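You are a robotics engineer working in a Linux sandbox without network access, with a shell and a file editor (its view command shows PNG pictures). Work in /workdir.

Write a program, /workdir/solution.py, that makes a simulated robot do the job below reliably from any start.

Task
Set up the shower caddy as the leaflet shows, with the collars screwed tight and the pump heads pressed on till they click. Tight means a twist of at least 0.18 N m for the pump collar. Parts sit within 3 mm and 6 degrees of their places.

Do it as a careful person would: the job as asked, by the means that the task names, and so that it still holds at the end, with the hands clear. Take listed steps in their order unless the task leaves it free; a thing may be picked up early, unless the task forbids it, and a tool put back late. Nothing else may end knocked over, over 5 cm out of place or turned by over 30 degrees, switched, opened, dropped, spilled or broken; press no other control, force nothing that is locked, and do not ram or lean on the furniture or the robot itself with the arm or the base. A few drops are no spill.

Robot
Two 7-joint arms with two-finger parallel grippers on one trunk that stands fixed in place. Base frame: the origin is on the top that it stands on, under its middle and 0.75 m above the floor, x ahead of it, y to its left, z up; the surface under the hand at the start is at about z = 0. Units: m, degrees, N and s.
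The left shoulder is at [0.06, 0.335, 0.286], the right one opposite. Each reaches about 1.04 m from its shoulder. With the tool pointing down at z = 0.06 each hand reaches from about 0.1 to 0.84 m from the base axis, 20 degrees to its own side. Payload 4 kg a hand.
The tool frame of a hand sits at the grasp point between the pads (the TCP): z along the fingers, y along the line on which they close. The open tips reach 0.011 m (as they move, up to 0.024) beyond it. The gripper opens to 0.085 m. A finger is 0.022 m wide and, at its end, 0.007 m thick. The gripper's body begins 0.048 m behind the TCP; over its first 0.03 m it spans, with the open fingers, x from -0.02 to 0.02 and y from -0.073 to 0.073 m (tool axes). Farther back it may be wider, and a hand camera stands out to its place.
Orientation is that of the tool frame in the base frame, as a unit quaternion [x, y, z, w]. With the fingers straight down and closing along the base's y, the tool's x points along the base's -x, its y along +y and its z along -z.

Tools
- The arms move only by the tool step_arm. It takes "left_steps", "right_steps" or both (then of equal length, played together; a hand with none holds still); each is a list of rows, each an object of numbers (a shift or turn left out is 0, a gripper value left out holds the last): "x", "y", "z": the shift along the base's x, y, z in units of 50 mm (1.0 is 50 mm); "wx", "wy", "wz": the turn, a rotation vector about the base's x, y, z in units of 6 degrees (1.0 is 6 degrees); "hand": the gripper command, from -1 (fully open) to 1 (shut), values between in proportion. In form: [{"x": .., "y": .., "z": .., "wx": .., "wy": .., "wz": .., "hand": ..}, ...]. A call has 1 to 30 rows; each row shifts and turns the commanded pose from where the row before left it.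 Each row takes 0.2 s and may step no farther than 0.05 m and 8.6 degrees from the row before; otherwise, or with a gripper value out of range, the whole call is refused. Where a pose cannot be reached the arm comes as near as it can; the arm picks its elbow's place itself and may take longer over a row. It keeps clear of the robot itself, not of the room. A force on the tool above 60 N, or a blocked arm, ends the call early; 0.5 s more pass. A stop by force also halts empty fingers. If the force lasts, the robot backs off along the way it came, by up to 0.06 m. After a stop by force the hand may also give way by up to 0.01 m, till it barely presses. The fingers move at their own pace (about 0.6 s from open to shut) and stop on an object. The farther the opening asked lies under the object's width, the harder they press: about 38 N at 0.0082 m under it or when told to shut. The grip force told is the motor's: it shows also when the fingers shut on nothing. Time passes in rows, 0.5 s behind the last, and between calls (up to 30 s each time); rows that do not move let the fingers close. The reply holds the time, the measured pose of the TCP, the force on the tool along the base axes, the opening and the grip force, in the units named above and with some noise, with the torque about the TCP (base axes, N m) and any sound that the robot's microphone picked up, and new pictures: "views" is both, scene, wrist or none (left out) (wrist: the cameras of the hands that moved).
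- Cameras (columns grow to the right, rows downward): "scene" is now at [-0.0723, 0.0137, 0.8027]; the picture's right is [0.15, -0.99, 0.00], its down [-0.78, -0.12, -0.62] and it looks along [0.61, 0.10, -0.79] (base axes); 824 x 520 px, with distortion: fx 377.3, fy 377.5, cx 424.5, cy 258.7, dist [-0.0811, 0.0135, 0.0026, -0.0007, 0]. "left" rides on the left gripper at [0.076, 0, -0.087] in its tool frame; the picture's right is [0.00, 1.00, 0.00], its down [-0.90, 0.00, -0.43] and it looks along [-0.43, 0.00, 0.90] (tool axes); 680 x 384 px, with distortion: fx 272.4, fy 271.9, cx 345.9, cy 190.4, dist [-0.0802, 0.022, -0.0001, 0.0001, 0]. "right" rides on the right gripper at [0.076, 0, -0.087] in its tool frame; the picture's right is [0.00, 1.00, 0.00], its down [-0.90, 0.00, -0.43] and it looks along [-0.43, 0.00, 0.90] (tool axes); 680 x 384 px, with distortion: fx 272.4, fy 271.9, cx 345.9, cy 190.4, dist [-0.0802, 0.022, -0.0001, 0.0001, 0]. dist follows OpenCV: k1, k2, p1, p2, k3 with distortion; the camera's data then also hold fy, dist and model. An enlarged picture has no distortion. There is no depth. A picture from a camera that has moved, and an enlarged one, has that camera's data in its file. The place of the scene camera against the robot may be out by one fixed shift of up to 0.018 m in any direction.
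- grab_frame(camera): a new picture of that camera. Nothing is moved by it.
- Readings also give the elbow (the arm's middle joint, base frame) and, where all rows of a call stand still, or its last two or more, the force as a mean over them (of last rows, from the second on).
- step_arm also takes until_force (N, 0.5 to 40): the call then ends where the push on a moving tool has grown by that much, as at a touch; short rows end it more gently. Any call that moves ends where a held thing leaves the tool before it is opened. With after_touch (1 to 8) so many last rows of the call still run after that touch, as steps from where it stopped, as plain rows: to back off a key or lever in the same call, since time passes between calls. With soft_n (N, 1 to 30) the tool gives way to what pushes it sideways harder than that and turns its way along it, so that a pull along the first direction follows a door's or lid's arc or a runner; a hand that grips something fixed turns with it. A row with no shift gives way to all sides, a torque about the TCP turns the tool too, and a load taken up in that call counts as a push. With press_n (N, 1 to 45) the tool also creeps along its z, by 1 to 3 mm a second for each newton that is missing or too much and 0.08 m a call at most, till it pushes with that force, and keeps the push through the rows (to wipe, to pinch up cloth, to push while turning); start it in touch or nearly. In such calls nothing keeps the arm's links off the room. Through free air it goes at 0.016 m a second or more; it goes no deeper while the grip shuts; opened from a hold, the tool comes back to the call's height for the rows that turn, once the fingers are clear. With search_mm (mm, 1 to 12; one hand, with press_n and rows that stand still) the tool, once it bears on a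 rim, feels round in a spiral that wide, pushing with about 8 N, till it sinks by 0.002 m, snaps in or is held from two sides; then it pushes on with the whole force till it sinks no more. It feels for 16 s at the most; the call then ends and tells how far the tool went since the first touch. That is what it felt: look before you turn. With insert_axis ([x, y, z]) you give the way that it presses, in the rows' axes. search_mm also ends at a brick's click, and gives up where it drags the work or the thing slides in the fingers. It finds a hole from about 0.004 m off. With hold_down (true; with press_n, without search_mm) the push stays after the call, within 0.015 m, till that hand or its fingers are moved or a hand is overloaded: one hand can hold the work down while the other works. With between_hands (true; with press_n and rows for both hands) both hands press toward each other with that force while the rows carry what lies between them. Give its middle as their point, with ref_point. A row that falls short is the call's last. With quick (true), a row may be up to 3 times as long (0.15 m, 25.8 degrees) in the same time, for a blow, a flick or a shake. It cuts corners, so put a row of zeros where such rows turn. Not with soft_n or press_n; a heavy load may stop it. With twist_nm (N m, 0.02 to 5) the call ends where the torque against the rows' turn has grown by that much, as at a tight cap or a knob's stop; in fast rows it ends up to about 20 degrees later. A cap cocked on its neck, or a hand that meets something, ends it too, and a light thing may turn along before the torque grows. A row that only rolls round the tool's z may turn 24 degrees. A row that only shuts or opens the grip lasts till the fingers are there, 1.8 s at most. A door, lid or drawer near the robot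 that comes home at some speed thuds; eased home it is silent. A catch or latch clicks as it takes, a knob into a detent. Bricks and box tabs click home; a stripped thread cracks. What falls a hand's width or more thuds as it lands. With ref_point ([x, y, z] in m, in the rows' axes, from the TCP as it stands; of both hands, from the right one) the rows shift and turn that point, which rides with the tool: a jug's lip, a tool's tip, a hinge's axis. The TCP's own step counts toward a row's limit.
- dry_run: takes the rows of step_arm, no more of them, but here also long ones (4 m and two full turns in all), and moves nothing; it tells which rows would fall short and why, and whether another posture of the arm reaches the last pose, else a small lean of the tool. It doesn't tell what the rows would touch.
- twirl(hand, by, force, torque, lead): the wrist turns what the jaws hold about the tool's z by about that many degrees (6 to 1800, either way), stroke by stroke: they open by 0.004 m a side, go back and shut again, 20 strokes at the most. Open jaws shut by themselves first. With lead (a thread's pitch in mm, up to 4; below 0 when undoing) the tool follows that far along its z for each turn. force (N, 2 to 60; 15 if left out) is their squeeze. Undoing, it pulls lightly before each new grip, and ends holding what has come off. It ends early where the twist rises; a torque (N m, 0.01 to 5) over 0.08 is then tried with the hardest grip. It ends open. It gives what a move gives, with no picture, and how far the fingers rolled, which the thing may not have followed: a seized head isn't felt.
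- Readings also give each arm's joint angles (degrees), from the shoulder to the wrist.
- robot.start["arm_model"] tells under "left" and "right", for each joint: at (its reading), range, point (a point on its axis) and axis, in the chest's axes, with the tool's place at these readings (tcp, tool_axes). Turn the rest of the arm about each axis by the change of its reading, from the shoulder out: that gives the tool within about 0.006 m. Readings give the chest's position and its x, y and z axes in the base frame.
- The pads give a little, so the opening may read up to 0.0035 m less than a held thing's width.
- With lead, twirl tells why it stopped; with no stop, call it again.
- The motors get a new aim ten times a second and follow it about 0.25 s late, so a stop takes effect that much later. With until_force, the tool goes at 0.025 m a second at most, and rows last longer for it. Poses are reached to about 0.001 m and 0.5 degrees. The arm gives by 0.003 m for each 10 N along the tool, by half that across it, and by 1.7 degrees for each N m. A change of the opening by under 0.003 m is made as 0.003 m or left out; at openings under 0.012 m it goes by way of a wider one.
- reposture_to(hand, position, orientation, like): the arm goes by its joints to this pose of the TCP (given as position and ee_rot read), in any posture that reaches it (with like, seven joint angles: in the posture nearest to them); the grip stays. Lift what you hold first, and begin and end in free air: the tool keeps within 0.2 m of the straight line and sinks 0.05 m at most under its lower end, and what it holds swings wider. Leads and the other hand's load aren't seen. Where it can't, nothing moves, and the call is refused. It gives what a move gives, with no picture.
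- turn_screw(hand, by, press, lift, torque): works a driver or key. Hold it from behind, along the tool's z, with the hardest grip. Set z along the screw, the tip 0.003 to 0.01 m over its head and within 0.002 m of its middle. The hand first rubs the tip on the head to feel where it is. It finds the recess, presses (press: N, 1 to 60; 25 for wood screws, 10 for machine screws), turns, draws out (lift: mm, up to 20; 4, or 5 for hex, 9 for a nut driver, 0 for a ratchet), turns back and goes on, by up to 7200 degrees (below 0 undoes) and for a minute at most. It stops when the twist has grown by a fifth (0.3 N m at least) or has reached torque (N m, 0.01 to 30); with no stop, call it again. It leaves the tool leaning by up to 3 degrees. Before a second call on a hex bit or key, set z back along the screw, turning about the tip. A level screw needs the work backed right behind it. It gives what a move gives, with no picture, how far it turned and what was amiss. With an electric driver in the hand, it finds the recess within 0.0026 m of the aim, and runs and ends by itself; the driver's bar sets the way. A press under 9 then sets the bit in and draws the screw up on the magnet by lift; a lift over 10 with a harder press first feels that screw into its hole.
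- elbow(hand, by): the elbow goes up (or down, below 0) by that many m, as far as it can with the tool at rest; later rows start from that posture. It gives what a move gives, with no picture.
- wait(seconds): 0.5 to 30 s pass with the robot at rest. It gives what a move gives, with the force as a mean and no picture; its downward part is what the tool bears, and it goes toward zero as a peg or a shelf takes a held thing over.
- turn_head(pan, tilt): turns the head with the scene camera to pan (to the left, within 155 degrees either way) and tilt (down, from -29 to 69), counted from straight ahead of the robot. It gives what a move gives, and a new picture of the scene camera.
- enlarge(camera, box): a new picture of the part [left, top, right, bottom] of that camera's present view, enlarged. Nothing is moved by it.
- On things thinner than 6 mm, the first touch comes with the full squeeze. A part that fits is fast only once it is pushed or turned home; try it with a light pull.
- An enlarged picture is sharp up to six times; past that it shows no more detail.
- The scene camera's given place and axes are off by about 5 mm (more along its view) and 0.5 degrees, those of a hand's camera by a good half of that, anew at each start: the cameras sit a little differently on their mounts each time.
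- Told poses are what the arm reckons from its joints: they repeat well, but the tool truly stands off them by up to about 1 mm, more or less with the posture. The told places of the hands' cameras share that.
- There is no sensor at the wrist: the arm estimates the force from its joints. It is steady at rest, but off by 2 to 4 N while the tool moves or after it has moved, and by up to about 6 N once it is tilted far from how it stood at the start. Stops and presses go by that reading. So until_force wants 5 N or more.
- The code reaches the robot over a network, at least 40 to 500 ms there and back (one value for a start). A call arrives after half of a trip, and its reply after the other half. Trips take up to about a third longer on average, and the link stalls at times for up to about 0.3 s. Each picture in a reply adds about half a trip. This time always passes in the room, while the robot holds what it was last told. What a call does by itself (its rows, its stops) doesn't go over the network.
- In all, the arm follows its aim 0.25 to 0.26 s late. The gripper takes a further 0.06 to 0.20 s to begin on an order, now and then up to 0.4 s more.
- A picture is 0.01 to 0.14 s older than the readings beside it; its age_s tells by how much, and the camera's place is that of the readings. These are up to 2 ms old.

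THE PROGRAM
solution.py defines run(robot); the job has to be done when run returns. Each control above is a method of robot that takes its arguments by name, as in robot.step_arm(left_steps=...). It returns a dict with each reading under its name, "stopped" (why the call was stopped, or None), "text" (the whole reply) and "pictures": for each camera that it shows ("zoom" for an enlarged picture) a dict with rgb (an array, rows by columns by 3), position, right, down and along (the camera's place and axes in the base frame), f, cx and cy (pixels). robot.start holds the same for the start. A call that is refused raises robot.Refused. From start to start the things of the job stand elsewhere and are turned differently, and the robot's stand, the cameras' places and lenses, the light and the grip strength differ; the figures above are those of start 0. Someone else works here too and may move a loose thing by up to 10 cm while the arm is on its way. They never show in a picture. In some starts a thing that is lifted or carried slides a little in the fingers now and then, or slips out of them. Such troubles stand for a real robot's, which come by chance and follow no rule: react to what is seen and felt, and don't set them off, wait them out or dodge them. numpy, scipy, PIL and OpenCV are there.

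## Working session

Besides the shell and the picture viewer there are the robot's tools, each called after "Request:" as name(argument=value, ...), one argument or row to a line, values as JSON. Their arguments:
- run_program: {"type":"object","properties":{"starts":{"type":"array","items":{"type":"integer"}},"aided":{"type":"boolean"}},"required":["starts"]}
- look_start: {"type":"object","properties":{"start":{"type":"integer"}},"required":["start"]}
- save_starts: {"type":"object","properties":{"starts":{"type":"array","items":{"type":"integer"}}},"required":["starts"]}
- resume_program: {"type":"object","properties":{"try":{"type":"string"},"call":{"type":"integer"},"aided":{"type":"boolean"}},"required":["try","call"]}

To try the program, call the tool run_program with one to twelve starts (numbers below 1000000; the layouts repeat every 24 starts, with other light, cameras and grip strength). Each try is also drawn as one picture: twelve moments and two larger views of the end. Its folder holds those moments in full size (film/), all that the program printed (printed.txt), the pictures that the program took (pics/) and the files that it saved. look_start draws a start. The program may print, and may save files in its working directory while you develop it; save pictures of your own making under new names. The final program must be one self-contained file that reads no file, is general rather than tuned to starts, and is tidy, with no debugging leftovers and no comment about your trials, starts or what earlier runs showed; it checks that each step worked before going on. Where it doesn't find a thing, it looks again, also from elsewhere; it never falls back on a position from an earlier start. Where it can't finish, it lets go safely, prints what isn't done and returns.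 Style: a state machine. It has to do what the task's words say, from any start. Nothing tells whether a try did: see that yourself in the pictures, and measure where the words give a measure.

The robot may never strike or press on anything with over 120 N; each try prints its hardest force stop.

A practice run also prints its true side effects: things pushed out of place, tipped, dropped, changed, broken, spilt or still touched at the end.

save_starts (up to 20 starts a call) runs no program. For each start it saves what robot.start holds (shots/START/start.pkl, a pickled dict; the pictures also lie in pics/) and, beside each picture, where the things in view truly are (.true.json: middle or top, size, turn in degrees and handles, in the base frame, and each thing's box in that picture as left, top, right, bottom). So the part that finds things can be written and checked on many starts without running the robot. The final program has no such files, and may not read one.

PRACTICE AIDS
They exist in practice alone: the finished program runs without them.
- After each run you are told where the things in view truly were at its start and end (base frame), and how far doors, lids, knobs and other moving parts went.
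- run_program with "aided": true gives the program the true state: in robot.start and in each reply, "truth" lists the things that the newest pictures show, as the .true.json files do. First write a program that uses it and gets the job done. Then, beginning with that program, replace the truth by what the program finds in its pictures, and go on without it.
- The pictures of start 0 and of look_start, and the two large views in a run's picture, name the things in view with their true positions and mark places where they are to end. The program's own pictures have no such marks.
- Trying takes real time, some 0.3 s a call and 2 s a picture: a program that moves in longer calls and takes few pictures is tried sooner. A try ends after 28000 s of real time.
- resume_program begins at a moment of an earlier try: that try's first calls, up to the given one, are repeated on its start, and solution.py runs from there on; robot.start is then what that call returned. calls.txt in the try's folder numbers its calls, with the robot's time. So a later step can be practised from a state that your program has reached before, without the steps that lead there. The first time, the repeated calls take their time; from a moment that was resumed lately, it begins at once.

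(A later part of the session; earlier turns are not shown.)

```bash
cd /workdir; cat src/h_job.py
```

```text
# -------------------------------------------------------------------- the job

POCKET_FLOOR = 8.0
THREAD = 9.2 * MM  # how far a collar sinks as it is screwed on
CLICK = 4.5 * MM  # how far a pump head sinks as it clicks on
TWIST = 0.33  # N m: well over what counts as tight
NUDGE = 0.044  # how far a thing that is no part of the job may be shifted
TRIES = 12  # setbacks that one step may have


class State(enum.Enum):
    SURVEY = enum.auto()  # find everything and correct the cameras
    CHOOSE = enum.auto()  # turn to the leaflet's next step
    FIND = enum.auto()  # make sure of a part for it
    PLAN = enum.auto()  # pick arm, grip and way
    DRAG = enum.auto()  # slide a part that no hand can take
    APPROACH = enum.auto()  # go to the part and see that it is there
    GRASP = enum.auto()
    CARRY = enum.auto()
    OFFER = enum.auto()  # hold the part out for the other hand
    ALIGN = enum.auto()  # measure the part in the fingers against its seat
    LOWER = enum.auto()
    PUSH = enum.auto()  # a pump head, till it clicks or slides in the fingers
    RELEASE = enum.auto()
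    CENTRE = enum.auto()  # see that a part which nothing guides lies in the middle of its place
    CHECK = enum.auto()  # see that the part sits
    TIGHTEN = enum.auto()  # a collar
    PRESS = enum.auto()  # a pump head that has not clicked, with the fingertips
    TURN = enum.auto()  # a pump head, till its nozzle points to the slots
    SET_DOWN = enum.auto()  # put a part on the table, to take it anew or to have it out of the way
    RECOVER = enum.auto()  # see what the hands still hold
    TAKE_STOCK = enum.auto()  # see what a mishap has moved, and find every part that is missing
    UNCOVER = enum.auto()  # shift the leaflet's stand a little if it lies toppled and a part is missing
    INSPECT = enum.auto()  # look over the whole caddy
    FINISH = enum.auto()
    DONE = enum.auto()


@dataclass(eq=False)
class Step:
    """One line of the leaflet, for one part."""
    kind: Kind
    seat: np.ndarray  # in the caddy's frame
    entry: float  # from this far above the place where it is let go, the part goes straight down
    slack: float  # it has gone in once it is this near to that place
    guide: "Step" = None  # the earlier step whose part it has to meet
    drop: float = 0.0  # how far above its seat it is let go
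    fastening: State = None  # what brings it down from there, if it does not fall by itself
    free: bool = False  # its seat has no rim
    part: Thing = None  # once one sits there
    fast: bool = False  # screwed tight or clicked on
    miss: np.ndarray = 0.0  # by how much it has come to rest beside where it was aimed
    done: bool = False
    flawed: bool = False  # its part does not seem to sit right, but can't be taken out again
    tries: int = 0

    @property
    def rest(self):
        """Where its part should be once it is let go, in the caddy's frame."""
        return raised(self.seat, self.drop if self.fastening and not self.fast else 0)


def leaflet_steps(kinds):
    bottles = [Step(kinds[colour + " bottle"], at(x, ROW_Y, POCKET_FLOOR), 0.031, 0.010)
               for colour, x in zip(ORDER, BOTTLE_X)]
    tubes = [Step(kinds["tube"], bottle.seat @ at(z=111.4), 0.108, 0.008, bottle) for bottle in bottles]
    collars = [Step(kinds["collar"], bottle.seat @ at(z=97.5), 0.048, 0.004, bottle, THREAD, State.TIGHTEN)
               for bottle in bottles]
    heads = [Step(kinds["head"], bottle.seat @ at(z=136.5, yaw=-90), 0.0145, 0.0049, bottle, CLICK, State.PRESS)
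             for bottle in bottles]
    plates = [Step(kinds[colour + " plate"], at(x, SLOT_Y, 18), 0.016, 0.004, drop=0.005)
              for colour, x in zip(ORDER, BOTTLE_X)]
    dish = Step(kinds["dish"], at(DISH_X, 0, 22), 0.017, 0.004)
    grid = Step(kinds["grid"], dish.seat @ at(z=15), 0.016, 0.004, dish)
    soap = Step(kinds["soap"], grid.seat @ at(z=15), 0.012, 0.012, grid, free=True)
    brush = Step(kinds["brush"], at(BRUSH_X, ROW_Y, POCKET_FLOOR), 0.031, 0.010)
    return bottles + tubes + collars + heads + plates + [dish, grid, soap, brush]


class Job:
    """The state machine. Each state is the method of its name, which returns the next state or raises a Setback."""

    def __init__(self, robot):
        self.rig, self.kinds = Rig(robot), make_kinds()
        self.steps = leaflet_steps(self.kinds)
        self.world = World(self.rig, [Thing(step.kind.name, step.kind.shape) for step in self.steps])
        self.step = self.steps[0]
        self.part = self.move = self.slide = None
        self.given = None  # the station at which a hand holds the part out
        self.target = None  # the pose at which the part is let go
        self.fumbles = 0  # setbacks since a part was last taken
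        self.surveyed = self.uncovered = self.inspected = self.disturbed = self.given_up = False

    @property
    def holder(self):
        return next((arm for arm in self.rig.arms if arm.load), None)

    @property
    def loose_parts(self):
        held = [arm.load for arm in self.rig.arms]
        return [part for part in self.world.parts if part not in self.world.placed and part not in held]

    @property
    def seat(self):
        return self.world.caddy.pose @ self.step.seat

    @property
    def resting_pose(self):
        return self.world.caddy.pose @ self.step.rest

    def covered(self, step):
        """Whether a later step's part already sits on this one's."""
        return any(other.part and norm((other.seat - step.seat)[:2, 3]) < MM
                   for other in self.steps[self.steps.index(step) + 1:])

    def after(self, setback):
        """The state that follows a setback."""
        print(f"{self.step.kind.name}: {setback}")
        self.step.tries += 1
        self.fumbles += 1
        if self.step.tries > TRIES + 3:
            return State.DONE
        self.given_up, self.inspected = self.step.tries > TRIES, False
        self.disturbed |= isinstance(setback, Mishap) or self.step.tries % 3 == 0
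        return State.RECOVER if self.surveyed else State.FINISH if self.given_up else State.SURVEY

    def survey(self):
        for arm in self.rig.arms:
            arm.straight(raised(arm.tool, 0.40 - arm.tool[2, 3]))
        for arm in self.rig.arms:
            arm.reposture(arm.home)
        self.world.survey_fixtures()
        self.world.survey_parts()
        self.surveyed, self.disturbed = True, not all(part.sure for part in self.world.parts)
        return State.TAKE_STOCK if self.disturbed else State.CHOOSE

    def choose(self):
        open_steps = [step for step in self.steps if not step.done]
        if not open_steps:
            return State.FINISH if self.inspected else State.INSPECT
        self.step = open_steps[0]
        return State.CHECK if self.step.part else State.FIND

    def seek(self, part):
        seats = [self.world.caddy.pose @ step.rest for step in self.steps if step.kind.name == part.name and not step.part]
        return self.world.seek(part, seats)

    def find(self):
        step = self.step
        loose = [part for part in self.loose_parts if part.name == step.kind.name]
        if not any(part.sure for part in loose):
            if not self.seek(min(loose, key=lambda part: (part.pose is None, part.last is None))):
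                raise Setback("it is not to be found")
        for part in loose:
            if part.sure and not step.free and self.verdict(part.pose):
                step.part = part
                self.world.placed.append(part)
                return State.CHECK
        return State.PLAN

    def held_station(self):
        """The station at which the holding arm now is."""
        arm = self.holder
        return in_air(arm, Grip(inverse(arm.hold), arm.width, 0).measured(arm.load.shape), arm.tool)

    def moves_in_hand(self, poses, entry):
        """Plans that bring the held part to one of some poses."""
        take, part = self.held_station(), self.holder.load
        leaves = Stations(self.world.space(take.arm, part), [take.grip], poses, entry, 0.008)
        return [Plan(leave.cost, part, take.grip.tool, take, leave) for leave in leaves.each_pose()]

    def in_the_way(self):
        """The loose parts that lie where the step's part has to go in."""
        step = self.step
        sweep = apply(raised(self.seat, np.linspace(0, step.drop + step.entry, 8)), step.kind.shape.cloud).reshape(-1, 3)
        return [part for part in self.loose_parts if part.sure and part.solids.distances(sweep).min() < 2 * MM]

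    def plan(self):
        step, kind, arms, holder, blockers = self.step, self.step.kind, self.rig.arms, self.holder, self.in_the_way()
        if holder and (blockers or holder.load.name != kind.name):
            return State.SET_DOWN
        parts = [holder.load] if holder else blockers or [p for p in self.loose_parts if p.sure and p.name == kind.name]
        wanted = [part for part in parts if part.name == kind.name and len(blockers) < 2]
        goals, whim = raised(self.seat, step.drop) @ kind.symmetries, 0.3 * step.tries
        spaces = {part: {arm: self.world.space(arm, part) for arm in arms} for part in parts}
        takes, leaves = {}, {}
        for part, arm in itertools.product(parts, arms):
            takes[part, arm] = self.kinds[part.name].takes(spaces[part][arm], part.pose)
            leaves[part, arm] = Stations(spaces[part][arm], kind.grips, goals, step.entry, 0.008)

        def each_take(part):
            return [self.held_station()] if holder else [take for arm in arms for take in takes[part, arm].each_grip()]

        def direct():
            if holder:
                return self.moves_in_hand(goals, step.entry)
            return heapq.merge(*(transfers(part, takes[part, arm], leaves[part, arm], whim, 0.3 * arm.parked)
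                                 for part, arm in itertools.product(wanted, arms)))

        def by_both_hands():
            for part in wanted:
                last = [leave for arm in arms for leave in leaves[part, arm].each_grip()]
                yield from hand_overs(part, kind, each_take(part), last, spaces[part], whim)

        def by_the_table():
            yield from sorted(Plan(take.cost + whim * RANDOM.exponential(), part, inverse(part.pose) @ take.tool, take)
                              for part in parts if not holder for take in each_take(part))

        for move in itertools.chain(*(itertools.islice(way(), 25) for way in (direct, by_both_hands, by_the_table))):
            if rehearse(move, spaces[move.part]):
                self.move, self.part = move, move.part
                return State.CARRY if holder else State.APPROACH
        if holder:
            return State.SET_DOWN
        if not all(arm.parked for arm in arms):
            self.world.park_both()
            raise Setback("there is no way to it from where the arms stood")
        for self.part in parts:
            self.slide = next(drags(self.part, self.kinds[self.part.name], spaces[self.part], self.world.table), None)
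            if self.slide:
                return State.DRAG
        for part in parts:
            part.sure = False
        raise Setback("there is no way to move it")

    def confirm(self, arm):
        """See that the part is still where it was, and measure its pose."""
        part, world = self.part, self.world
        world.views = self.rig.stereo(arm, dome(part.middle, 1.2 * part.shape.radius + 0.01))
        flat = not self.holder and np.abs(part.pose[2, :3]).max() > 0.9999
        doubt = (2, 2, 0.3, 0.5, 0.5, 3) if flat else (2, 2, 1, 2, 2, 3)
        finding = world.sight(part, world.views, doubt, ringed(part.pose, 4 * MM), np.eye(3))
        if finding.fits:
            part.pose = finding.pose
            world.check_way_up(part, world.views)
        elif not self.holder:
            part.lose()
            raise Mishap("it is not where it was")

    def drag(self):
        (arm, first, last), part = self.slide, self.part
        if not self.world.travel(arm, raised(first, 0.025), SHUT, tries=200):
            raise Setback("there is no way to it")
        self.confirm(arm)
        part.sure, self.world.views = False, []
        if arm.feel(raised(first, -0.016), -Z):
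            shift = (last - first)[:3, 3]
            arm.step(as_rows(arm.tool, paced(arm.tool, shifted(arm.tool, shift), stride=0.004)),
                     press_n=10, insert_axis=[0, 0, -1])
            part.pose = shifted(part.pose, (arm.tool - first)[:3, 3] * (1, 1, 0))
        arm.straight(raised(arm.tool, 0.028), 0.015)
        part.last = part.pose
        raise Mishap("it had to be slid along")

    def approach(self):
        move = self.move
        if not self.world.travel(move.arm, backed(self.part.pose @ move.grasp, move.take.back), move.take.opening, 200):
            raise Setback("there is no way to it")
        self.confirm(move.arm)
        return State.GRASP

    def grasp(self):
        move, part, giver = self.move, self.part, self.holder
        arm, take, tool = move.arm, move.take, part.pose @ move.grasp
        self.world.views = []
        met = arm.feel(tool, tool[:3, 2], force=8) and arm.error(tool) > 0.004
        if not met and not giver and take.grip.depth < 4 * MM:  # a flat thing: the fingertips go down to what it lies on
            arm.feel(raised(tool, -0.005), -Z)
        if not met:
            arm.grip(0)
        if met or not -4.5 * MM < arm.width - take.grip.width < 2.5 * MM:
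            arm.grip(take.opening)
            arm.straight(backed(tool, take.back), 0.015)
            part.sure = bool(giver)
            raise Mishap("the fingers met something on the way") if met else Setback("the fingers missed it")
        planned = inverse(move.grasp)  # the pads centre the part and square it; the rest stays as it was
        arm.load, arm.hold = part, nudged(planned, difference(inverse(arm.tool) @ part.pose, planned) * (1, 0, 1, 0, 1, 0))
        arm.held_width, self.fumbles, self.inspected = arm.width, 0, False
        if giver:
            self.let_go(giver, self.given)
            self.world.park(giver)
        else:
            arm.straight(raised(arm.tool, take.rise), 0.015)
        return State.CARRY if move.leave else State.SET_DOWN

    def let_go(self, arm, station):
        arm.load = None
        arm.grip(station.opening)
        arm.straight(backed(arm.tool, station.back), 0.02)
        self.world.views = []

    def carry(self):
        move, arm = self.move, self.move.arm
        if not self.world.travel(arm, raised(move.goal @ inverse(arm.hold), move.leave.rise), tries=200):
            raise Setback("there is no way to carry it")
        return State.OFFER if move.then else State.ALIGN

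    def offer(self):
        arm, part = self.move.arm, self.part
        views = self.rig.stereo(arm, dome(part.middle, 1.2 * part.shape.radius + 0.01))
        self.world.sight_load(arm, views, self.step.kind.wobble, self.fumbles > 0)
        self.given, self.move = self.move.leave, self.move.then
        return State.APPROACH

    def seen_seat(self, views):
        """The seat as some pictures show it: over the part that has to be met, or midway to it for a free part."""
        step, world = self.step, self.world
        world.track_caddy(views)
        if not step.guide:
            return self.seat
        guide = world.sight(step.guide.part, views, (1, 1, 0.3, 0.1, 0.1, 0.5))
        if guide.seen > 0.3 and guide.colour < -0.2 and not guide.fits:
            raise Mishap("the part that it goes on is not in its place")
        return shifted(self.seat, (guide.pose - step.guide.part.pose)[:3, 3] * (1, 1, 0) / (2 if step.free else 1))

    def align(self):
        arm, step, part, world = self.move.arm, self.step, self.part, self.world
        symmetry = inverse(raised(self.seat, step.drop)) @ self.move.goal
        for wary in (self.fumbles > 0, False, False):
            views = self.rig.stereo(arm, np.vstack([apply(part.pose, part.shape.hull),
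                                                    dome(apply(self.seat, part.shape.middle), part.shape.radius + 0.025)]))
            if world.sight_load(arm, views, step.kind.wobble, wary).support < 0.25:
                raise Setback("it does not show in the fingers as it should")
            self.target = shifted(self.seen_seat(views[:1]), step.drop * Z - step.miss) @ symmetry
            tool = self.target @ inverse(arm.hold)
            if arm.error(raised(tool, step.entry)) < 4 * MM:
                break
            space = world.space(arm, part)
            if space.room(raised(tool, np.linspace(step.slack / 2, step.entry, 4)), arm.width) < 0.3:
                raise Setback("it has slid too far in the fingers")
            arm.straight(raised(tool, step.entry), 0.01)
        return State.LOWER

    @property
    def height(self):
        """How far the held part still is above the place where it is let go."""
        return (self.part.pose - self.target)[2, 3]

    def lower(self):
        arm, step, tool = self.move.arm, self.step, self.target @ inverse(self.move.arm.hold)
        arm.heard = ""
        if not arm.feel(raised(tool, step.entry - 0.005), -Z):
            arm.feel(raised(tool, -0.003), -Z)
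        if self.height > step.slack and arm.has_load:
            arm.push_down(10, 1, slant=0, search_mm=4)
            arm.ease(slant=0)
        arm.check_load()
        if step.fastening is State.PRESS:
            return State.PUSH
        if self.height > step.slack:
            arm.straight(raised(arm.tool, step.entry - self.height), 0.015)
            raise Setback("it does not go in")
        return State.RELEASE

    def push(self):
        arm = self.move.arm
        for force in range(18, 43, 4):
            if "snap" not in arm.heard and self.height > -CLICK - 2 * MM:
                arm.push_down(force, 1)
        self.step.fast = "snap" in arm.heard
        arm.ease()
        return State.RELEASE

    def release(self):
        leave, slid = self.move.leave, max(-self.height, 0)
        self.step.part = self.part
        self.world.placed.append(self.part)
        self.part.pose = self.resting_pose
        self.let_go(self.move.arm, replace(leave, back=leave.back + slid))
        return State.CENTRE if self.step.free else State.CHECK

    def centre(self):
        step, part, world = self.step, self.step.part, self.world
        for _ in range(2):
            world.look(part.middle, 0.085, 0.2, (10, 22), [self.move.arm], variety=3, ignore=[part])
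        seat = self.seen_seat(world.views)
        finding = world.sight(part, world.views, (2, 2, 0.3, 0.3, 0.3, 3), ringed(part.pose, 3 * MM))
        miss = (finding.pose - seat)[:3, 3] * (1, 1, 0)
        if not finding.fits or norm(miss) < min(1.2 + 0.2 * step.tries, 2) * MM:
            return State.CHECK
        world.placed.remove(part)
        part.pose, step.part, step.miss = finding.pose, None, np.clip(step.miss + 0.7 * miss, -2.5 * MM, 2.5 * MM)
        raise Setback("it is off the middle")

    def verdict(self, pose):
        """The state that follows if the step's part is at this pose; None if it is out of its place."""
        step, off = self.step, inverse(self.seat) @ pose
        if step.kind.sits(pose, self.seat) and (step.fast or not step.fastening):
            return State.CHOOSE
        leaning = angle_between(off[:3, 2], Z) > (14 if step.fastening is State.PRESS else 6)
        if not step.fastening or leaning or norm(off[:2, 3]) > 4 * MM or not -3 * MM < off[2, 3] < step.drop + 5 * MM:
            return None
        if step.fastening is State.PRESS and step.fast and abs(heading(off[:3, 0])) > 3:
            return State.TURN
        return step.fastening

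    def check(self):
        step, part, world = self.step, self.step.part, self.world
        part.pose = self.resting_pose
        middle, radius = part.middle, 1.2 * part.shape.radius + 0.02
        arm = min(self.rig.arms, key=lambda arm: norm(arm.tool[:3, 3] - middle))
        if norm(arm.tool[:3, 3] - middle) < 0.15:
            world.views.append(self.rig.shoot(arm, dome(middle, radius)))
        else:
            world.look(middle, radius, 0.25, (10, 22, 33, 45), ignore=[part])
        world.views.append(self.rig.glance(dome(middle, radius)))
        starts = [part.pose @ at(yaw=yaw) for yaw in (range(-24, 25, 6) if step.fastening is State.PRESS else [0])]
        finding = world.sight(part, world.views[-2:], (1.5, 1.5, 1.5, 3, 3, 3), starts)
        state = self.verdict(finding.pose) if finding.fits else None
        if state is (step.fastening if step.fastening and not step.fast else State.CHOOSE):
            part.pose = finding.pose
        else:
            world.examine(part)
            found, part.pose = part.pose, self.resting_pose
            world.track_caddy(world.views[-3:-1] + [self.rig.glance(dome(world.caddy.middle, 0.19))])
            part.pose = found
            state = self.verdict(part.pose) if part.sure else None
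        stuck = state is not State.CHOOSE and (step.fast or self.covered(step))
        step.tries += stuck
        step.flawed = stuck and (not state or step.tries > TRIES / 2)
        if step.flawed:
            state = State.CHOOSE
        if not state:
            world.placed.remove(part)
            part.last, step.part = self.resting_pose, None
            raise (Setback if part.sure else Mishap)("it does not sit in its place")
        if state is State.CHOOSE:
            part.pose, part.sure, step.done = self.seat, True, True
        return state

    def reach_over(self, place, depth, count, opening):
        """Bring the handier hand over a place, in one of count turns; gives it and its pose with the tips at depth."""
        tools = backed(place @ yawed(count) @ frame(rotation=DOWN), tip_reach(opening) - depth)
        options = [(cost + abs(arm.kinematics.solve(tool)[0][6]) / 100 + 3 * arm.error(tool), arm, tool)
                   for arm in self.rig.arms for tool, cost in zip(tools, posture_cost(arm.kinematics, tools))]
        for _, arm, tool in sorted(options, key=lambda option: option[0])[:8]:
            if self.world.travel(arm, raised(tool, 0.05 if opening > SHUT else 0.02), opening):
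                self.world.views, arm.heard = [], ""
                return arm, tool
        raise Setback("there is no way to get at it")

    def tighten(self):
        step, opening = self.step, 0.05
        arm, tool = self.reach_over(raised(self.seat, 0.012), 0, 24, opening)
        if not arm.feel(tool, -Z, force=8):
            for by in [-540] * step.fast + [720] * 3:  # one that is fast too high up is undone first
                text = arm.call("twirl", hand=arm.name, by=by, force=20, torque=TWIST, lead=3 if by > 0 else -3)["text"]
                step.fast = by > 0 and "rose to the torque" in text
                arm.grip(opening)
                if step.fast:
                    break
                arm.straight(frame(tool[:3, 3], arm.tool[:3, :3]))
        arm.straight(raised(arm.tool, 0.05), 0.015)
        if not step.fast:
            raise Setback("it does not get tight")
        return State.CHECK

    def press(self):
        step = self.step
        arm, tool = self.reach_over(raised(self.seat, HEAD_TOP + CLICK), 0, 12, SHUT)
        if arm.feel(raised(tool, -CLICK - 0.003), -Z):
            for force in (30, 45, 45):
                if "snap" not in arm.heard:
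                    arm.push_down(force, 2)
            step.fast = step.fast or "snap" in arm.heard or (tool - arm.tool)[2, 3] > CLICK - MM
            arm.ease()
        arm.step(as_rows(arm.tool, paced(arm.tool, raised(arm.tool, 0.01), stride=0.004)))
        arm.straight(raised(tool, 0.018), 0.01, opening=0.04)
        if not step.fast:
            raise Setback("it does not click")
        return State.CHECK

    def turn(self):
        yaw, opening = heading((inverse(self.seat) @ self.step.part.pose)[:3, 0]), 0.04
        arm, tool = self.reach_over(raised(self.seat, HEAD_TOP) @ at(yaw=yaw), 0.012, 2, opening)
        if not arm.feel(tool, -Z, force=8):
            arm.grip(0)
            arm.step(as_rows(arm.tool, paced(arm.tool, arm.tool @ at(yaw=yaw))) + [{}, {}])
            arm.grip(opening)
        arm.straight(raised(arm.tool, 0.025), 0.015)
        return State.CHECK

    def set_down(self):
        arm, part, world = self.holder, self.holder.load, self.world
        places = list(resting_places(part, world.table, world.obstacles(part)))
        for fall, poses in itertools.product((0, 0.012, 0.03), places):
            for move in self.moves_in_hand(raised(poses, fall), 0.02)[:3]:
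                if world.travel(arm, move.leave.above):
                    arm.feel(raised(move.leave.tool, -0.005), -Z)
                    self.let_go(arm, move.leave)
                    part.last, part.sure = part.pose, False
                    raise Mishap("it had to be put down")
        raise Setback("there is no place to put it down")

    def recover(self):
        for arm in self.rig.arms:
            if arm.load:
                arm.grip(0)
                if not arm.has_load:
                    arm.load.lose()
                    arm.load, self.disturbed = None, True
        if self.holder:
            self.world.park(self.rig.other(self.holder))
            if self.given_up or self.fumbles > 3:
                return State.SET_DOWN
        if self.given_up:
            return State.FINISH
        return State.TAKE_STOCK if self.disturbed else State.PLAN if self.holder else State.CHOOSE

    def doubt_placed_parts(self):
        """Reopen the steps whose parts the latest pictures do not show in their seats."""
        for step in self.steps:
            if step.done and not self.covered(step):
                finding = self.world.sight(step.part, self.world.views, (1.5, 1.5, 1.5, 2, 2, 2))
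                step.done = finding.seen < 0.3 or finding.fits and step.kind.sits(finding.pose, step.part.pose)

    def take_stock(self):
        world = self.world
        world.review()
        self.doubt_placed_parts()
        for part in self.loose_parts:
            finding = part.sure and world.sight(part, world.views, (2, 2, 1, 2, 2, 3))
            if finding and finding.seen > 0.3 and not finding.fits:
                part.last, part.sure = part.pose, False
        for part in sorted(self.loose_parts, key=lambda part: -part.shape.radius):
            if not (part.sure or self.seek(part) or self.holder or self.uncovered) and world.leaflet.pose[2, 2] < 0.5:
                return State.UNCOVER
        self.disturbed = False
        return State.PLAN if self.holder else State.CHOOSE

    def uncover(self):
        world, stand, opening = self.world, self.world.leaflet, 0.025
        takes = sorted(take for arm in self.rig.arms
                       for take in self.kinds["leaflet"].takes(world.space(arm, stand), stand.pose).each_grip())
        take = next((take for take in takes if world.travel(take.arm, take.clear, opening)), None)
        if take is None:
            raise Setback("there is no way to the leaflet's stand")
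        arm, before = take.arm, stand.pose
        hinge = before @ frame(stand.shape.hull[stand.shape.hull[:, 2].argmax()])
        shift = frame(NUDGE * unit(before[:3, 2] * (1, 1, 0)))
        up, down = (hinge @ frame(rotation=turn(Y, tilt)) @ inverse(hinge) @ take.tool for tilt in (-6, 6))
        if not arm.feel(take.tool, take.tool[:3, 2], force=8):
            arm.grip(0)
            self.uncovered = arm.width > 0.5 * MM
            stops = [arm.tool, up, shift @ up, shift @ down]
            for first, last in zip(stops, stops[1:]):
                arm.step(as_rows(first, dense(first, last)), until_force=12)
            stand.pose = arm.tool @ inverse(take.tool) @ before
        self.let_go(arm, replace(take, opening=opening))
        world.park(arm)
        for _ in range(3):
            world.look(stand.middle, stand.shape.radius, 0.45, (15, 28, 40), ignore=[stand])
        stand.pose = world.sight(stand, world.views, (8, 8, 5, 2, 2, 3), reaches=(20, 12, 6, 3, 2)).pose
        return State.TAKE_STOCK

    def inspect(self):
        world = self.world
        world.views = []
        for _ in range(3):
            world.look(world.caddy.middle + 0.04 * Z, 0.19, 0.36, (22, 33, 45), ignore=[world.caddy, *world.placed])
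        world.track_caddy(world.views)
        self.doubt_placed_parts()
        self.inspected = True
        return State.CHOOSE

    def finish(self):
        self.world.park_both()
        return State.DONE


def run(robot):
    job, state = Job(robot), State.SURVEY
    while state is not State.DONE:
        try:
            state = getattr(job, state.name.lower())()
        except (Setback, robot.Refused, ValueError) as setback:
            state = job.after(setback)
    undone = [step.kind.name for step in job.steps if step.flawed or not step.done]
    print("not done: " + ", ".join(undone) if undone else "the caddy is set up")
```

```bash
cd /workdir; cat src/d_search.py
```

```text
# ------------------------------------------------------------ finding things

BACKGROUND = frozenset(("table", "wood", "floor", "other"))
SURE = 0.42  # the edge support from which a finding is believed
UPSET = 6  # the odds from which a part is believed to be the other way up
UPRIGHT = np.eye(3)[None]
ON_ANY_FACE = np.array([np.eye(3), turn(X, 90), turn(X, -90), turn(Y, 90), turn(Y, -90), turn(X, 180)])


@dataclass(eq=False)
class Thing:
    name: str
    shape: Shape
    rests: np.ndarray = None  # the few ways in which a fixture can stand; a part may lie anyhow
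    pose: np.ndarray = None
    sure: bool = False
    last: np.ndarray = None  # its pose when it was lost

    def lose(self):
        self.last, self.pose, self.sure = self.pose, None, False

    @property
    def solids(self):
        return self.shape.solids.moved(self.pose)

    @property
    def middle(self):
        return apply(self.pose, self.shape.middle)


def solids_of(things):
    return sum((thing.solids for thing in things if thing.pose is not None), Solids())


class Surroundings:
    """The known things as they bear on the search for one more."""

    def __init__(self, shape, others):
        self.doubt = 0.1 if "wood" in shape.colours else 0.5  # how much another part's colour speaks against
        self.solids = solids_of(others)
        self.alike = solids_of(t for t in others if t.shape.colours & shape.colours).grown(2 * MM)
        self.boards = solids_of(t for t in others if "wood" in t.shape.colours)

    def heights(self, points):
        """Height of the table, or of the level thing, under each point."""
        level = self.solids.only(self.solids.poses[:, 2, 2] > 0.999)
        tops = level.poses[:, 2, 3:] + level.halves[:, 2:]
        over = (level.grown(Z).distances(points) < 0) & (tops < points[:, 2] + 0.01)
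        return (over * tops).max(0, initial=0)

    def awkwardness(self, hulls):
        """How far each set of hull points floats in the air or sinks into table and boards."""
        points = hulls.reshape(-1, 3)
        gap, sunk = (np.minimum(solids.near(points, 0.01).distances(points).min(0, initial=1), points[:, 2])
                     .reshape(len(hulls), -1).min(1) for solids in (self.solids, self.boards))
        return np.clip(gap - 2 * MM, 0, 0.02) + np.maximum(-sunk - 1.5 * MM, 0)


class Patch:
    """A square cut of one view round a place, holding what speaks for a shape at two levels of blur."""
    SIZE = 128

    def __init__(self, view, shape, around, middle, radius):
        along, distance = unit(middle - view.eye), norm(middle - view.eye)
        right = unit(np.cross(view.pose[:3, 1], along))
        pose = frame(view.eye, np.c_[right, np.cross(along, right), along])
        self.back, self.focal = inverse(pose), self.SIZE / 2 * distance / radius
        ticks = (np.arange(self.SIZE) + 0.5 - self.SIZE / 2) / self.focal
        rays = np.stack([*np.meshgrid(ticks, ticks), np.ones((self.SIZE,) * 2)], -1)
        points = apply(pose, rays * distance)
        pixels, depths = view.project(points)
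        inside = view.contains(pixels) & (depths > 0.5 * distance)
        coarse = points[::2, ::2].reshape(-1, 3)

        def first_hit(solids):
            apart = norm(np.cross(solids.poses[:, :3, 3] - view.eye, along)) - norm(solids.halves)
            hits = solids.only(apart < 2 * radius).entries(view.eye, coarse).min(0, initial=9)
            return np.kron(hits.reshape(self.SIZE // 2, -1), np.ones((2, 2))) * distance

        def cut(image):
            width = 2 * int(view.focal[0] / self.focal / 2 + 0.3) + 1
            return sample(cv2.blur(image, (width, width)) if width > 1 else image, pixels).astype(np.float32)

        depth = np.where(inside, first_hit(around.solids + view.robot) + 4 * MM, 0)
        depth[[0, -1]] = depth[:, [0, -1]] = 0
        colour = cut(view.chance(shape.colours))
        ground = cut(view.chance(BACKGROUND - shape.colours))
        region = colour - ground - around.doubt * (1 - colour - ground)
        explained = first_hit(around.alike) < 8 * distance
        region = np.minimum(region, np.where(explained, -0.1, 1))
        layers = np.dstack([np.log(cut(view.rgb) + 25), 0.4 * colour])
        layers = cv2.GaussianBlur(layers, (0, 0), 0.6)
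        gx, gy = (cv2.Sobel(layers, -1, *order) / 8 for order in ((1, 0), (0, 1)))
        grain = np.dstack([(gx * gx - gy * gy).sum(2), (2 * gx * gy).sum(2)])
        grain *= (np.where(explained, 0.3, 1) / (norm(grain) + 0.06 ** 2)).astype(np.float32)[..., None]
        self.depth = depth.astype(np.float32).ravel()
        self.regions = [cv2.GaussianBlur(region, (0, 0), s).astype(np.float32).ravel() for s in (2.5, 0.8)]
        self.grains = [(cv2.GaussianBlur(grain, (0, 0), s) * gain).reshape(-1, 2).T.copy()
                       for s, gain in ((3, 1.5), (1, 1))]
        self.share = (depth > distance - radius)[32:96, 32:96].mean()

    def look_up(self, x, y, z):
        """Index of each point's pixel and whether the point shows there."""
        scale = np.float32(self.focal) / np.maximum(z, 0.01)
        column, row = (np.clip(c * scale + self.SIZE / 2, 0, self.SIZE - 1).astype(np.int32) for c in (x, y))
        index = row * self.SIZE + column
        return index, z < self.depth[index]

    def tally(self, poses, skin, edges, level):
        """For each pose: colour evidence, area in view, edge evidence and edges in view."""
        local = (self.back @ poses).astype(np.float32)
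        rows, origin = np.moveaxis(local[:, :3, :3], 1, 0), local[:, :3, 3].T[..., None]
        eye = inverse(local)[:, :3, 3].astype(np.float32)

        def lean(points, normals):
            return eye @ normals.T - (points * normals).sum(1)

        x, y, z = rows @ skin[:, :3].T + origin
        index, shows = self.look_up(x, y, z)
        area = np.maximum(lean(skin[:, :3], skin[:, 3:6]), 0) / np.sqrt(x * x + y * y + z * z) * skin[:, 6]
        area *= shows / np.maximum(area.sum(1, keepdims=True), skin[:, 6].sum() / 4)
        colour = (area * self.regions[level][index]).sum(1)
        barrel = ~edges[:, 6:9].any(1)
        points = edges[:, :3] + 0.75 * edges[:, 12:13] * (edges[:, 6:9] + edges[:, 9:12])
        x, y, z = rows @ points.T + origin
        tx, ty = rows[:2] @ edges[:, 3:6].T
        length = np.sqrt(tx * tx + ty * ty) + 1e-6
        tx, ty, swell = tx / length, ty / length, edges[:, 12] * barrel
        index, shows = self.look_up(x - swell * ty, y + swell * tx, z - 2 * swell)
        seen = shows * length * (barrel | (lean(points, edges[:, 6:9]) > 0) | (lean(points, edges[:, 9:12]) > 0))
        even, odd = self.grains[level]
        edge = (seen * (even[index] * (ty * ty - tx * tx) - odd[index] * 2 * tx * ty)).sum(1)
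        whole = 0.55 * len(edges)
        return np.array([colour, area.sum(1), edge / whole, seen.sum(1) / whole])


@dataclass
class Finding:
    pose: np.ndarray
    score: float
    colour: float  # from -1 to 1: how well the colour fits where the thing shows
    edge: float  # from 0 to 1: how well its edges show
    seen: float  # in how many whole views it shows
    support: float = 0.0  # from 0 to 1: how well the edges fit at full resolution

    @property
    def merit(self):
        return max(self.score, 0.2) * self.support * (1 if self.colour > -0.2 else 0.1)

    @property
    def plausible(self):
        """Whether it is worth a closer look."""
        return self.support > (0.2 if self.colour > 0 else SURE + 0.1) and self.colour > -0.2

    @property
    def fits(self):
        """Whether it bears out a thing that was expected there."""
        return self.support > (0.33 if self.colour > 0.1 else SURE) and self.colour > -0.33


def best_views(views, around, middle, radius, count=4):
    """The few views that show a place largest and least hidden, from different sides."""
    probes = middle + 0.5 * radius * np.vstack([np.eye(3), -np.eye(3)[:2]])
    worth = np.zeros(len(views))
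    for i, view in enumerate(views):
        shown = view.contains(view.project(probes)[0])
        if shown.any():
            shown &= ~(around.solids + view.robot).hide(view.eye, probes + 0.7 * radius * unit(view.eye - middle))
            worth[i] = shown.mean() ** 2 * min(view.focal[0] * radius / norm(view.eye - middle), 50)
    sights, chosen = np.array([view.eye for view in views]) - middle, []
    while len(chosen) < count and worth.max() > 0:
        chosen.append(worth.argmax())
        worth *= np.minimum(0.1 + angle_between(sights, sights[chosen[-1]]) / 30, 1)
        worth[chosen] = 0
    return [views[i] for i in chosen]


class Search:
    """Hill climbing over many guesses of one thing's pose near a place."""
    ROUNDS = ((50, 10, 0.16, 0), (24, 16, 0.1, 0), (14, 24, 0.07, 0), (10, 32, 0.04, 1), (6, 40, 0.025, 1),
              (3, 50, 0.012, 1))  # guesses kept, tries for each, step size, level of sharpness

    def __init__(self, thing, views, around, middle, spread):
        self.thing, self.shape, self.around = thing, thing.shape, around
        self.middle, self.spread = middle, spread
        self.views = best_views(views, around, middle, self.shape.radius)
        patches = (Patch(view, self.shape, around, middle, 1.15 * self.shape.radius + 1.5 * spread)
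                   for view in self.views)
        self.patches = [patch for patch in patches if patch.share > 0.1]
        self.skin, self.edges = thinned(self.shape.skin, 150), thinned(self.shape.edges, 260)
        self.hull = self.shape.hull[ConvexHull(self.shape.hull).vertices]

    def tally(self, poses, level):
        return sum((patch.tally(poses, self.skin, self.edges, level) for patch in self.patches),
                   np.zeros((4, len(poses))))

    def scores(self, poses, level, heed=1.0):
        colour, _, edge, _ = self.tally(poses, level)
        score = (heed * self.shape.trust * colour + 1.5 * edge) / max(len(self.patches), 1) ** 0.5
        if self.thing.rests is None:
            score += 0.12 * poses[:, 2, 2] - self.around.awkwardness(apply(poses, self.hull)) / 0.02
        return score

    def guesses(self, count):
        if self.thing.rests is None:
            rests = ON_ANY_FACE[np.maximum(RANDOM.integers(-4, 6, count), 0)]
            tilts = RANDOM.normal(size=(count, 3)) * RANDOM.choice([0, 0, 0.2, 0.2, 0.5], (count, 1))
            rests = rotation_of(tilts) @ rests
        else:
            rests = self.thing.rests[RANDOM.integers(len(self.thing.rests), size=count)]
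        poses = frame(rotation=turn(Z, RANDOM.uniform(0, 360, count)) @ rests)
        middles = self.middle + RANDOM.normal(size=(count, 3)) * self.spread / 2
        poses[:, :3, 3] = middles - spin(poses, self.shape.middle)
        floor = 0
        if self.thing.rests is None:
            floor = self.around.heights(middles) * RANDOM.choice([0, 1, 1], count)
            aloft = self.middle[2] - self.shape.radius > 0.012 or len(self.around.solids.near(self.middle[None], 0.02))
            lowest = apply(poses, self.hull)[..., 2].min(1)
            floor = np.where(aloft & (RANDOM.random(count) < 0.3), np.maximum(lowest, 0), floor)
            poses[:, 2, 3] += floor - lowest
        else:
            poses[:, 2, 3] -= apply(poses, self.hull)[..., 2].min(1) - self.hull[:, 2].min()
        return poses

    def varied(self, poses, tries, size):
        steps = RANDOM.normal(size=(len(poses), tries, 6)) * size * RANDOM.uniform(0.3, 1.3, (len(poses), tries, 1))
        steps[:, 0] = 0
        steps[..., :3] *= 0.7 * self.shape.radius
        if self.thing.rests is None:
            steps[:, ::2, 2:5] = 0
        else:
            steps[..., 2:5] = 0
        centre = frame(self.shape.middle)
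        return nudged((poses @ centre)[:, None], steps) @ inverse(centre)

    def best(self, known=(), heed=1.0):
        """Climb from random and known poses; heed scales the weight of the colour."""
        poses = np.concatenate([self.guesses(1500), np.reshape(known, (-1, 4, 4))])
        scores = self.scores(poses, 0, heed)
        scores[1500:] = np.inf
        body = frame(self.shape.solids.poses[0, :3, 3])
        flips = body @ frame(rotation=turn(np.eye(3), np.full(3, 180))) @ inverse(body)
        for keep, tries, size, level in self.ROUNDS:
            poses = poses[np.argsort(-scores)[:keep]]
            if keep == 10:
                poses = np.concatenate([poses, poses[0] @ flips[0 if self.thing.rests is None else 2:]])
            tried = self.varied(poses, tries, size)
            scores = self.scores(tried.reshape(-1, 4, 4), level, heed).reshape(-1, tries)
            poses, scores = tried[np.arange(len(tried)), scores.argmax(1)], scores.max(1)
        return self.judge(poses[scores.argmax()])

    def judge(self, pose):
        colour, area, edge, edges = self.tally(pose[None], 1)[:, 0]
        return Finding(pose, self.scores(pose[None], 1)[0], colour / (area + 0.05), edge / (edges + 0.05), area)

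    def laid_flat(self, pose):
        """The pose set down on its nearest face, if it is close to that."""
        up = np.round(pose[2, :3])
        if angle_between(up, pose[2, :3]) > 9:
            return None
        body = frame(self.shape.middle)
        flat = nudged(pose @ body, np.r_[0, 0, 0, np.cross(pose[:3, :3] @ up, Z)]) @ inverse(body)
        hull = apply(flat, self.hull)
        drop = hull[:, 2].min() - self.around.heights(hull.mean(0)[None])[0]
        flat = shifted(flat, -drop * Z)
        return flat if abs(drop) < 5 * MM and self.around.awkwardness(apply(flat, self.hull)[None]) == 0 else None

    def fitted(self, pose, level):
        """Fit the edges at full resolution and judge the outcome; level keeps height and tilt."""
        size, solids = max(self.shape.radius / 0.06, 1), self.around.solids
        doubt = (4 * size, 4 * size, 0.002, 0.001, 0.001, 6) if level else (4 * size, 4 * size, 3 * size, 6, 6, 8)
        reaches = size * np.array([4, 2.5, 1.5, 1.2])
        finding = self.judge(refine(self.shape, pose, self.views, solids, doubt, reaches, axes=np.eye(3)))
        finding.support, _ = edge_support(self.shape, finding.pose, self.views, solids, 0.6 * size)
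        return finding

    def polished(self, pose):
        if self.thing.rests is not None:
            return self.fitted(pose, pose[2, 2] > 0.99)
        finding = self.fitted(pose, False)
        if upset_odds(self.shape, finding.pose, self.views, self.around.solids) > UPSET * finding.pose[2, 2]:
            finding = self.fitted(finding.pose @ self.shape.upset, False)
        flat = self.laid_flat(finding.pose)
        flat = flat is not None and self.fitted(flat, True)
        return flat if flat and flat.support > 0.8 * finding.support else finding


def richest_span(places, votes):
    """The stretch of a line in which the votes add up to the most: its two ends."""
    order = np.argsort(places)
    total = np.cumsum(votes[order])
    high = (total - np.minimum.accumulate(total)).argmax()
    return places[order[[total[:high + 1].argmin(), high]]]


class Table:
    """The table top: the rectangle that takes in the most of its colour and the least floor in a picture."""

    def __init__(self, view):
        grid = RANDOM.uniform((-0.3, -1.1, 0), (1.4, 1.1, 0), (40000, 3))
        grid = grid[view.contains(view.project(grid)[0]) & ~view.robot.hide(view.eye, grid)]
        x, y = view.project(grid)[0].astype(int).T
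        votes, most = (view.chance(["table"]) - view.chance(["floor"]) - 0.1)[y, x], -np.inf
        self.bare = thinned(grid[(votes > 0.6) & (norm(grid - 0.45 * X) < 0.6)], 3000)
        for axes in turn(Z, np.arange(90))[:, :2, :2]:
            places, within, spans = axes @ grid[:, :2].T, np.ones((2, len(grid)), bool), np.zeros((2, 2))
            for i in (0, 1, 0, 1):
                spans[i] = low, high = richest_span(places[i], votes * within[1 - i])
                within[i] = (places[i] >= low) & (places[i] <= high)
            if votes[within.all(0)].sum() > most:
                most = votes[within.all(0)].sum()
                self.sides = np.r_[np.c_[-axes, spans[:, 0]], np.c_[axes, -spans[:, 1]]]

    def inset(self, points):
        """How far each point lies inside the outline."""
        return -(points[..., :2] @ self.sides[:, :2].T + self.sides[:, 2]).max(-1)


def nowhere(points):
    return np.zeros(len(points), bool)


def close_to(points, places, distance):
    return (norm(points[:, None] - np.reshape(places, (-1, 3))) < distance).any(1)


def unchanged(before, after, hiders):
    """A test of points for whether two pictures of one resting camera show them alike."""
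    logs = [np.log(cv2.GaussianBlur(view.rgb.astype(np.float32), (0, 0), 1) + 15) for view in (before, after)]
    change = cv2.dilate(np.abs(logs[0] - logs[1]).max(2), np.ones((5, 5)))
    hiders = hiders + before.robot + after.robot

    def test(points):
        x, y = np.clip(after.project(points)[0], 0, after.size - 1).astype(int).T
        still = change[y, x] < 0.1
        still[still] = ~hiders.hide(after.eye, (points + 0.015 * unit(after.eye - points))[still])
        return still
    return test


def likely_places(thing, views, around, table, count, barred):
    """Places where the views agree on the thing's colour and no known thing explains it."""
    shape = thing.shape
    size = np.sqrt(shape.skin[:, 6].sum() / 4) * MM
    step = np.clip(size / 4, 0.006, 0.02)
    heights = [shape.middle[2]] if thing.rests is not None else np.arange(0.012, 0.03 + shape.radius, 0.018)
    grid = np.stack(np.meshgrid(np.arange(0.05, 1.1, step), np.arange(-0.85, 0.75, step), heights), -1).reshape(-1, 3)
    grid = grid[table.inset(grid) > (-0.04 if thing.rests is None else 0.03)]
    if thing.rests is None:
        tops = np.concatenate([around.heights(some + Z) for some in np.array_split(grid, len(grid) // 4000 + 1)])
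        grid = np.vstack([grid, (grid + tops[:, None] * Z)[tops > 0.015]])
    evidence, inside = np.zeros((2, len(views), len(grid)), np.float32)
    for i, view in enumerate(views):
        pixels, depths = view.project(grid)
        inside[i] = shown = view.contains(pixels)
        if shown.any():
            width = int(np.clip(0.6 * size * view.focal[0] / np.median(depths[shown]), 2, 150))
            x, y = pixels[shown].astype(int).T
            evidence[i, shown] = cv2.blur(view.chance(shape.colours), (width, width))[y, x]
    keep = ((evidence - 0.25) * inside).max(0) > 0
    keep &= evidence.sum(0) > 0.12 * inside.sum(0)
    for some in np.array_split(np.flatnonzero(keep), keep.sum() // 1000 + 1):
        keep[some] = ~barred(grid[some])
    grid, evidence, inside = grid[keep], evidence[:, keep], inside[:, keep] > 0
    votes = np.zeros(len(grid))
    for view, seen, shown in zip(views, evidence, inside):
        for some in np.array_split(np.flatnonzero(shown), shown.sum() // 1000 + 1):
            some = some[np.isinf(around.alike.entries(view.eye, grid[some]).min(0, initial=np.inf))]
            some = some[~(around.solids + view.robot).hide(view.eye, grid[some])]
            votes[some] += seen[some] - 0.2
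    places = []
    while len(places) < count and votes.max(initial=0) > 0.1:
        places.append(grid[votes.argmax()])
        votes[norm(grid - places[-1]) < np.clip(0.8 * shape.radius, 0.025, 0.09)] = 0
    return places


def find(thing, views, others, table, count, barred=nowhere, guesses=()):
    """The best finding of the thing near the guessed poses or anywhere else that is not barred, or None."""
    around, middle = Surroundings(thing.shape, others), thing.shape.middle
    spread = max(0.25 * thing.shape.radius, 0.008)

    def allowed(finding):
        return not barred(apply(finding.pose, middle)[None])[0]

    searches = (Search(thing, views, around, place, spread)
                for place in likely_places(thing, views, around, table, count, barred))
    rough = sorted(((search.best(), search) for search in searches), key=lambda pair: -pair[0].score)
    rough = [(finding, search) for finding, search in rough if allowed(finding)]
    findings = [search.polished(finding.pose) for finding, search in rough[:3]
                if finding.score >= rough[0][0].score * 0.6]
    findings += [Search(thing, views, around, apply(pose, middle), spread).polished(pose) for pose in guesses]
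    return max(filter(allowed, findings), key=lambda finding: finding.merit, default=None)
```

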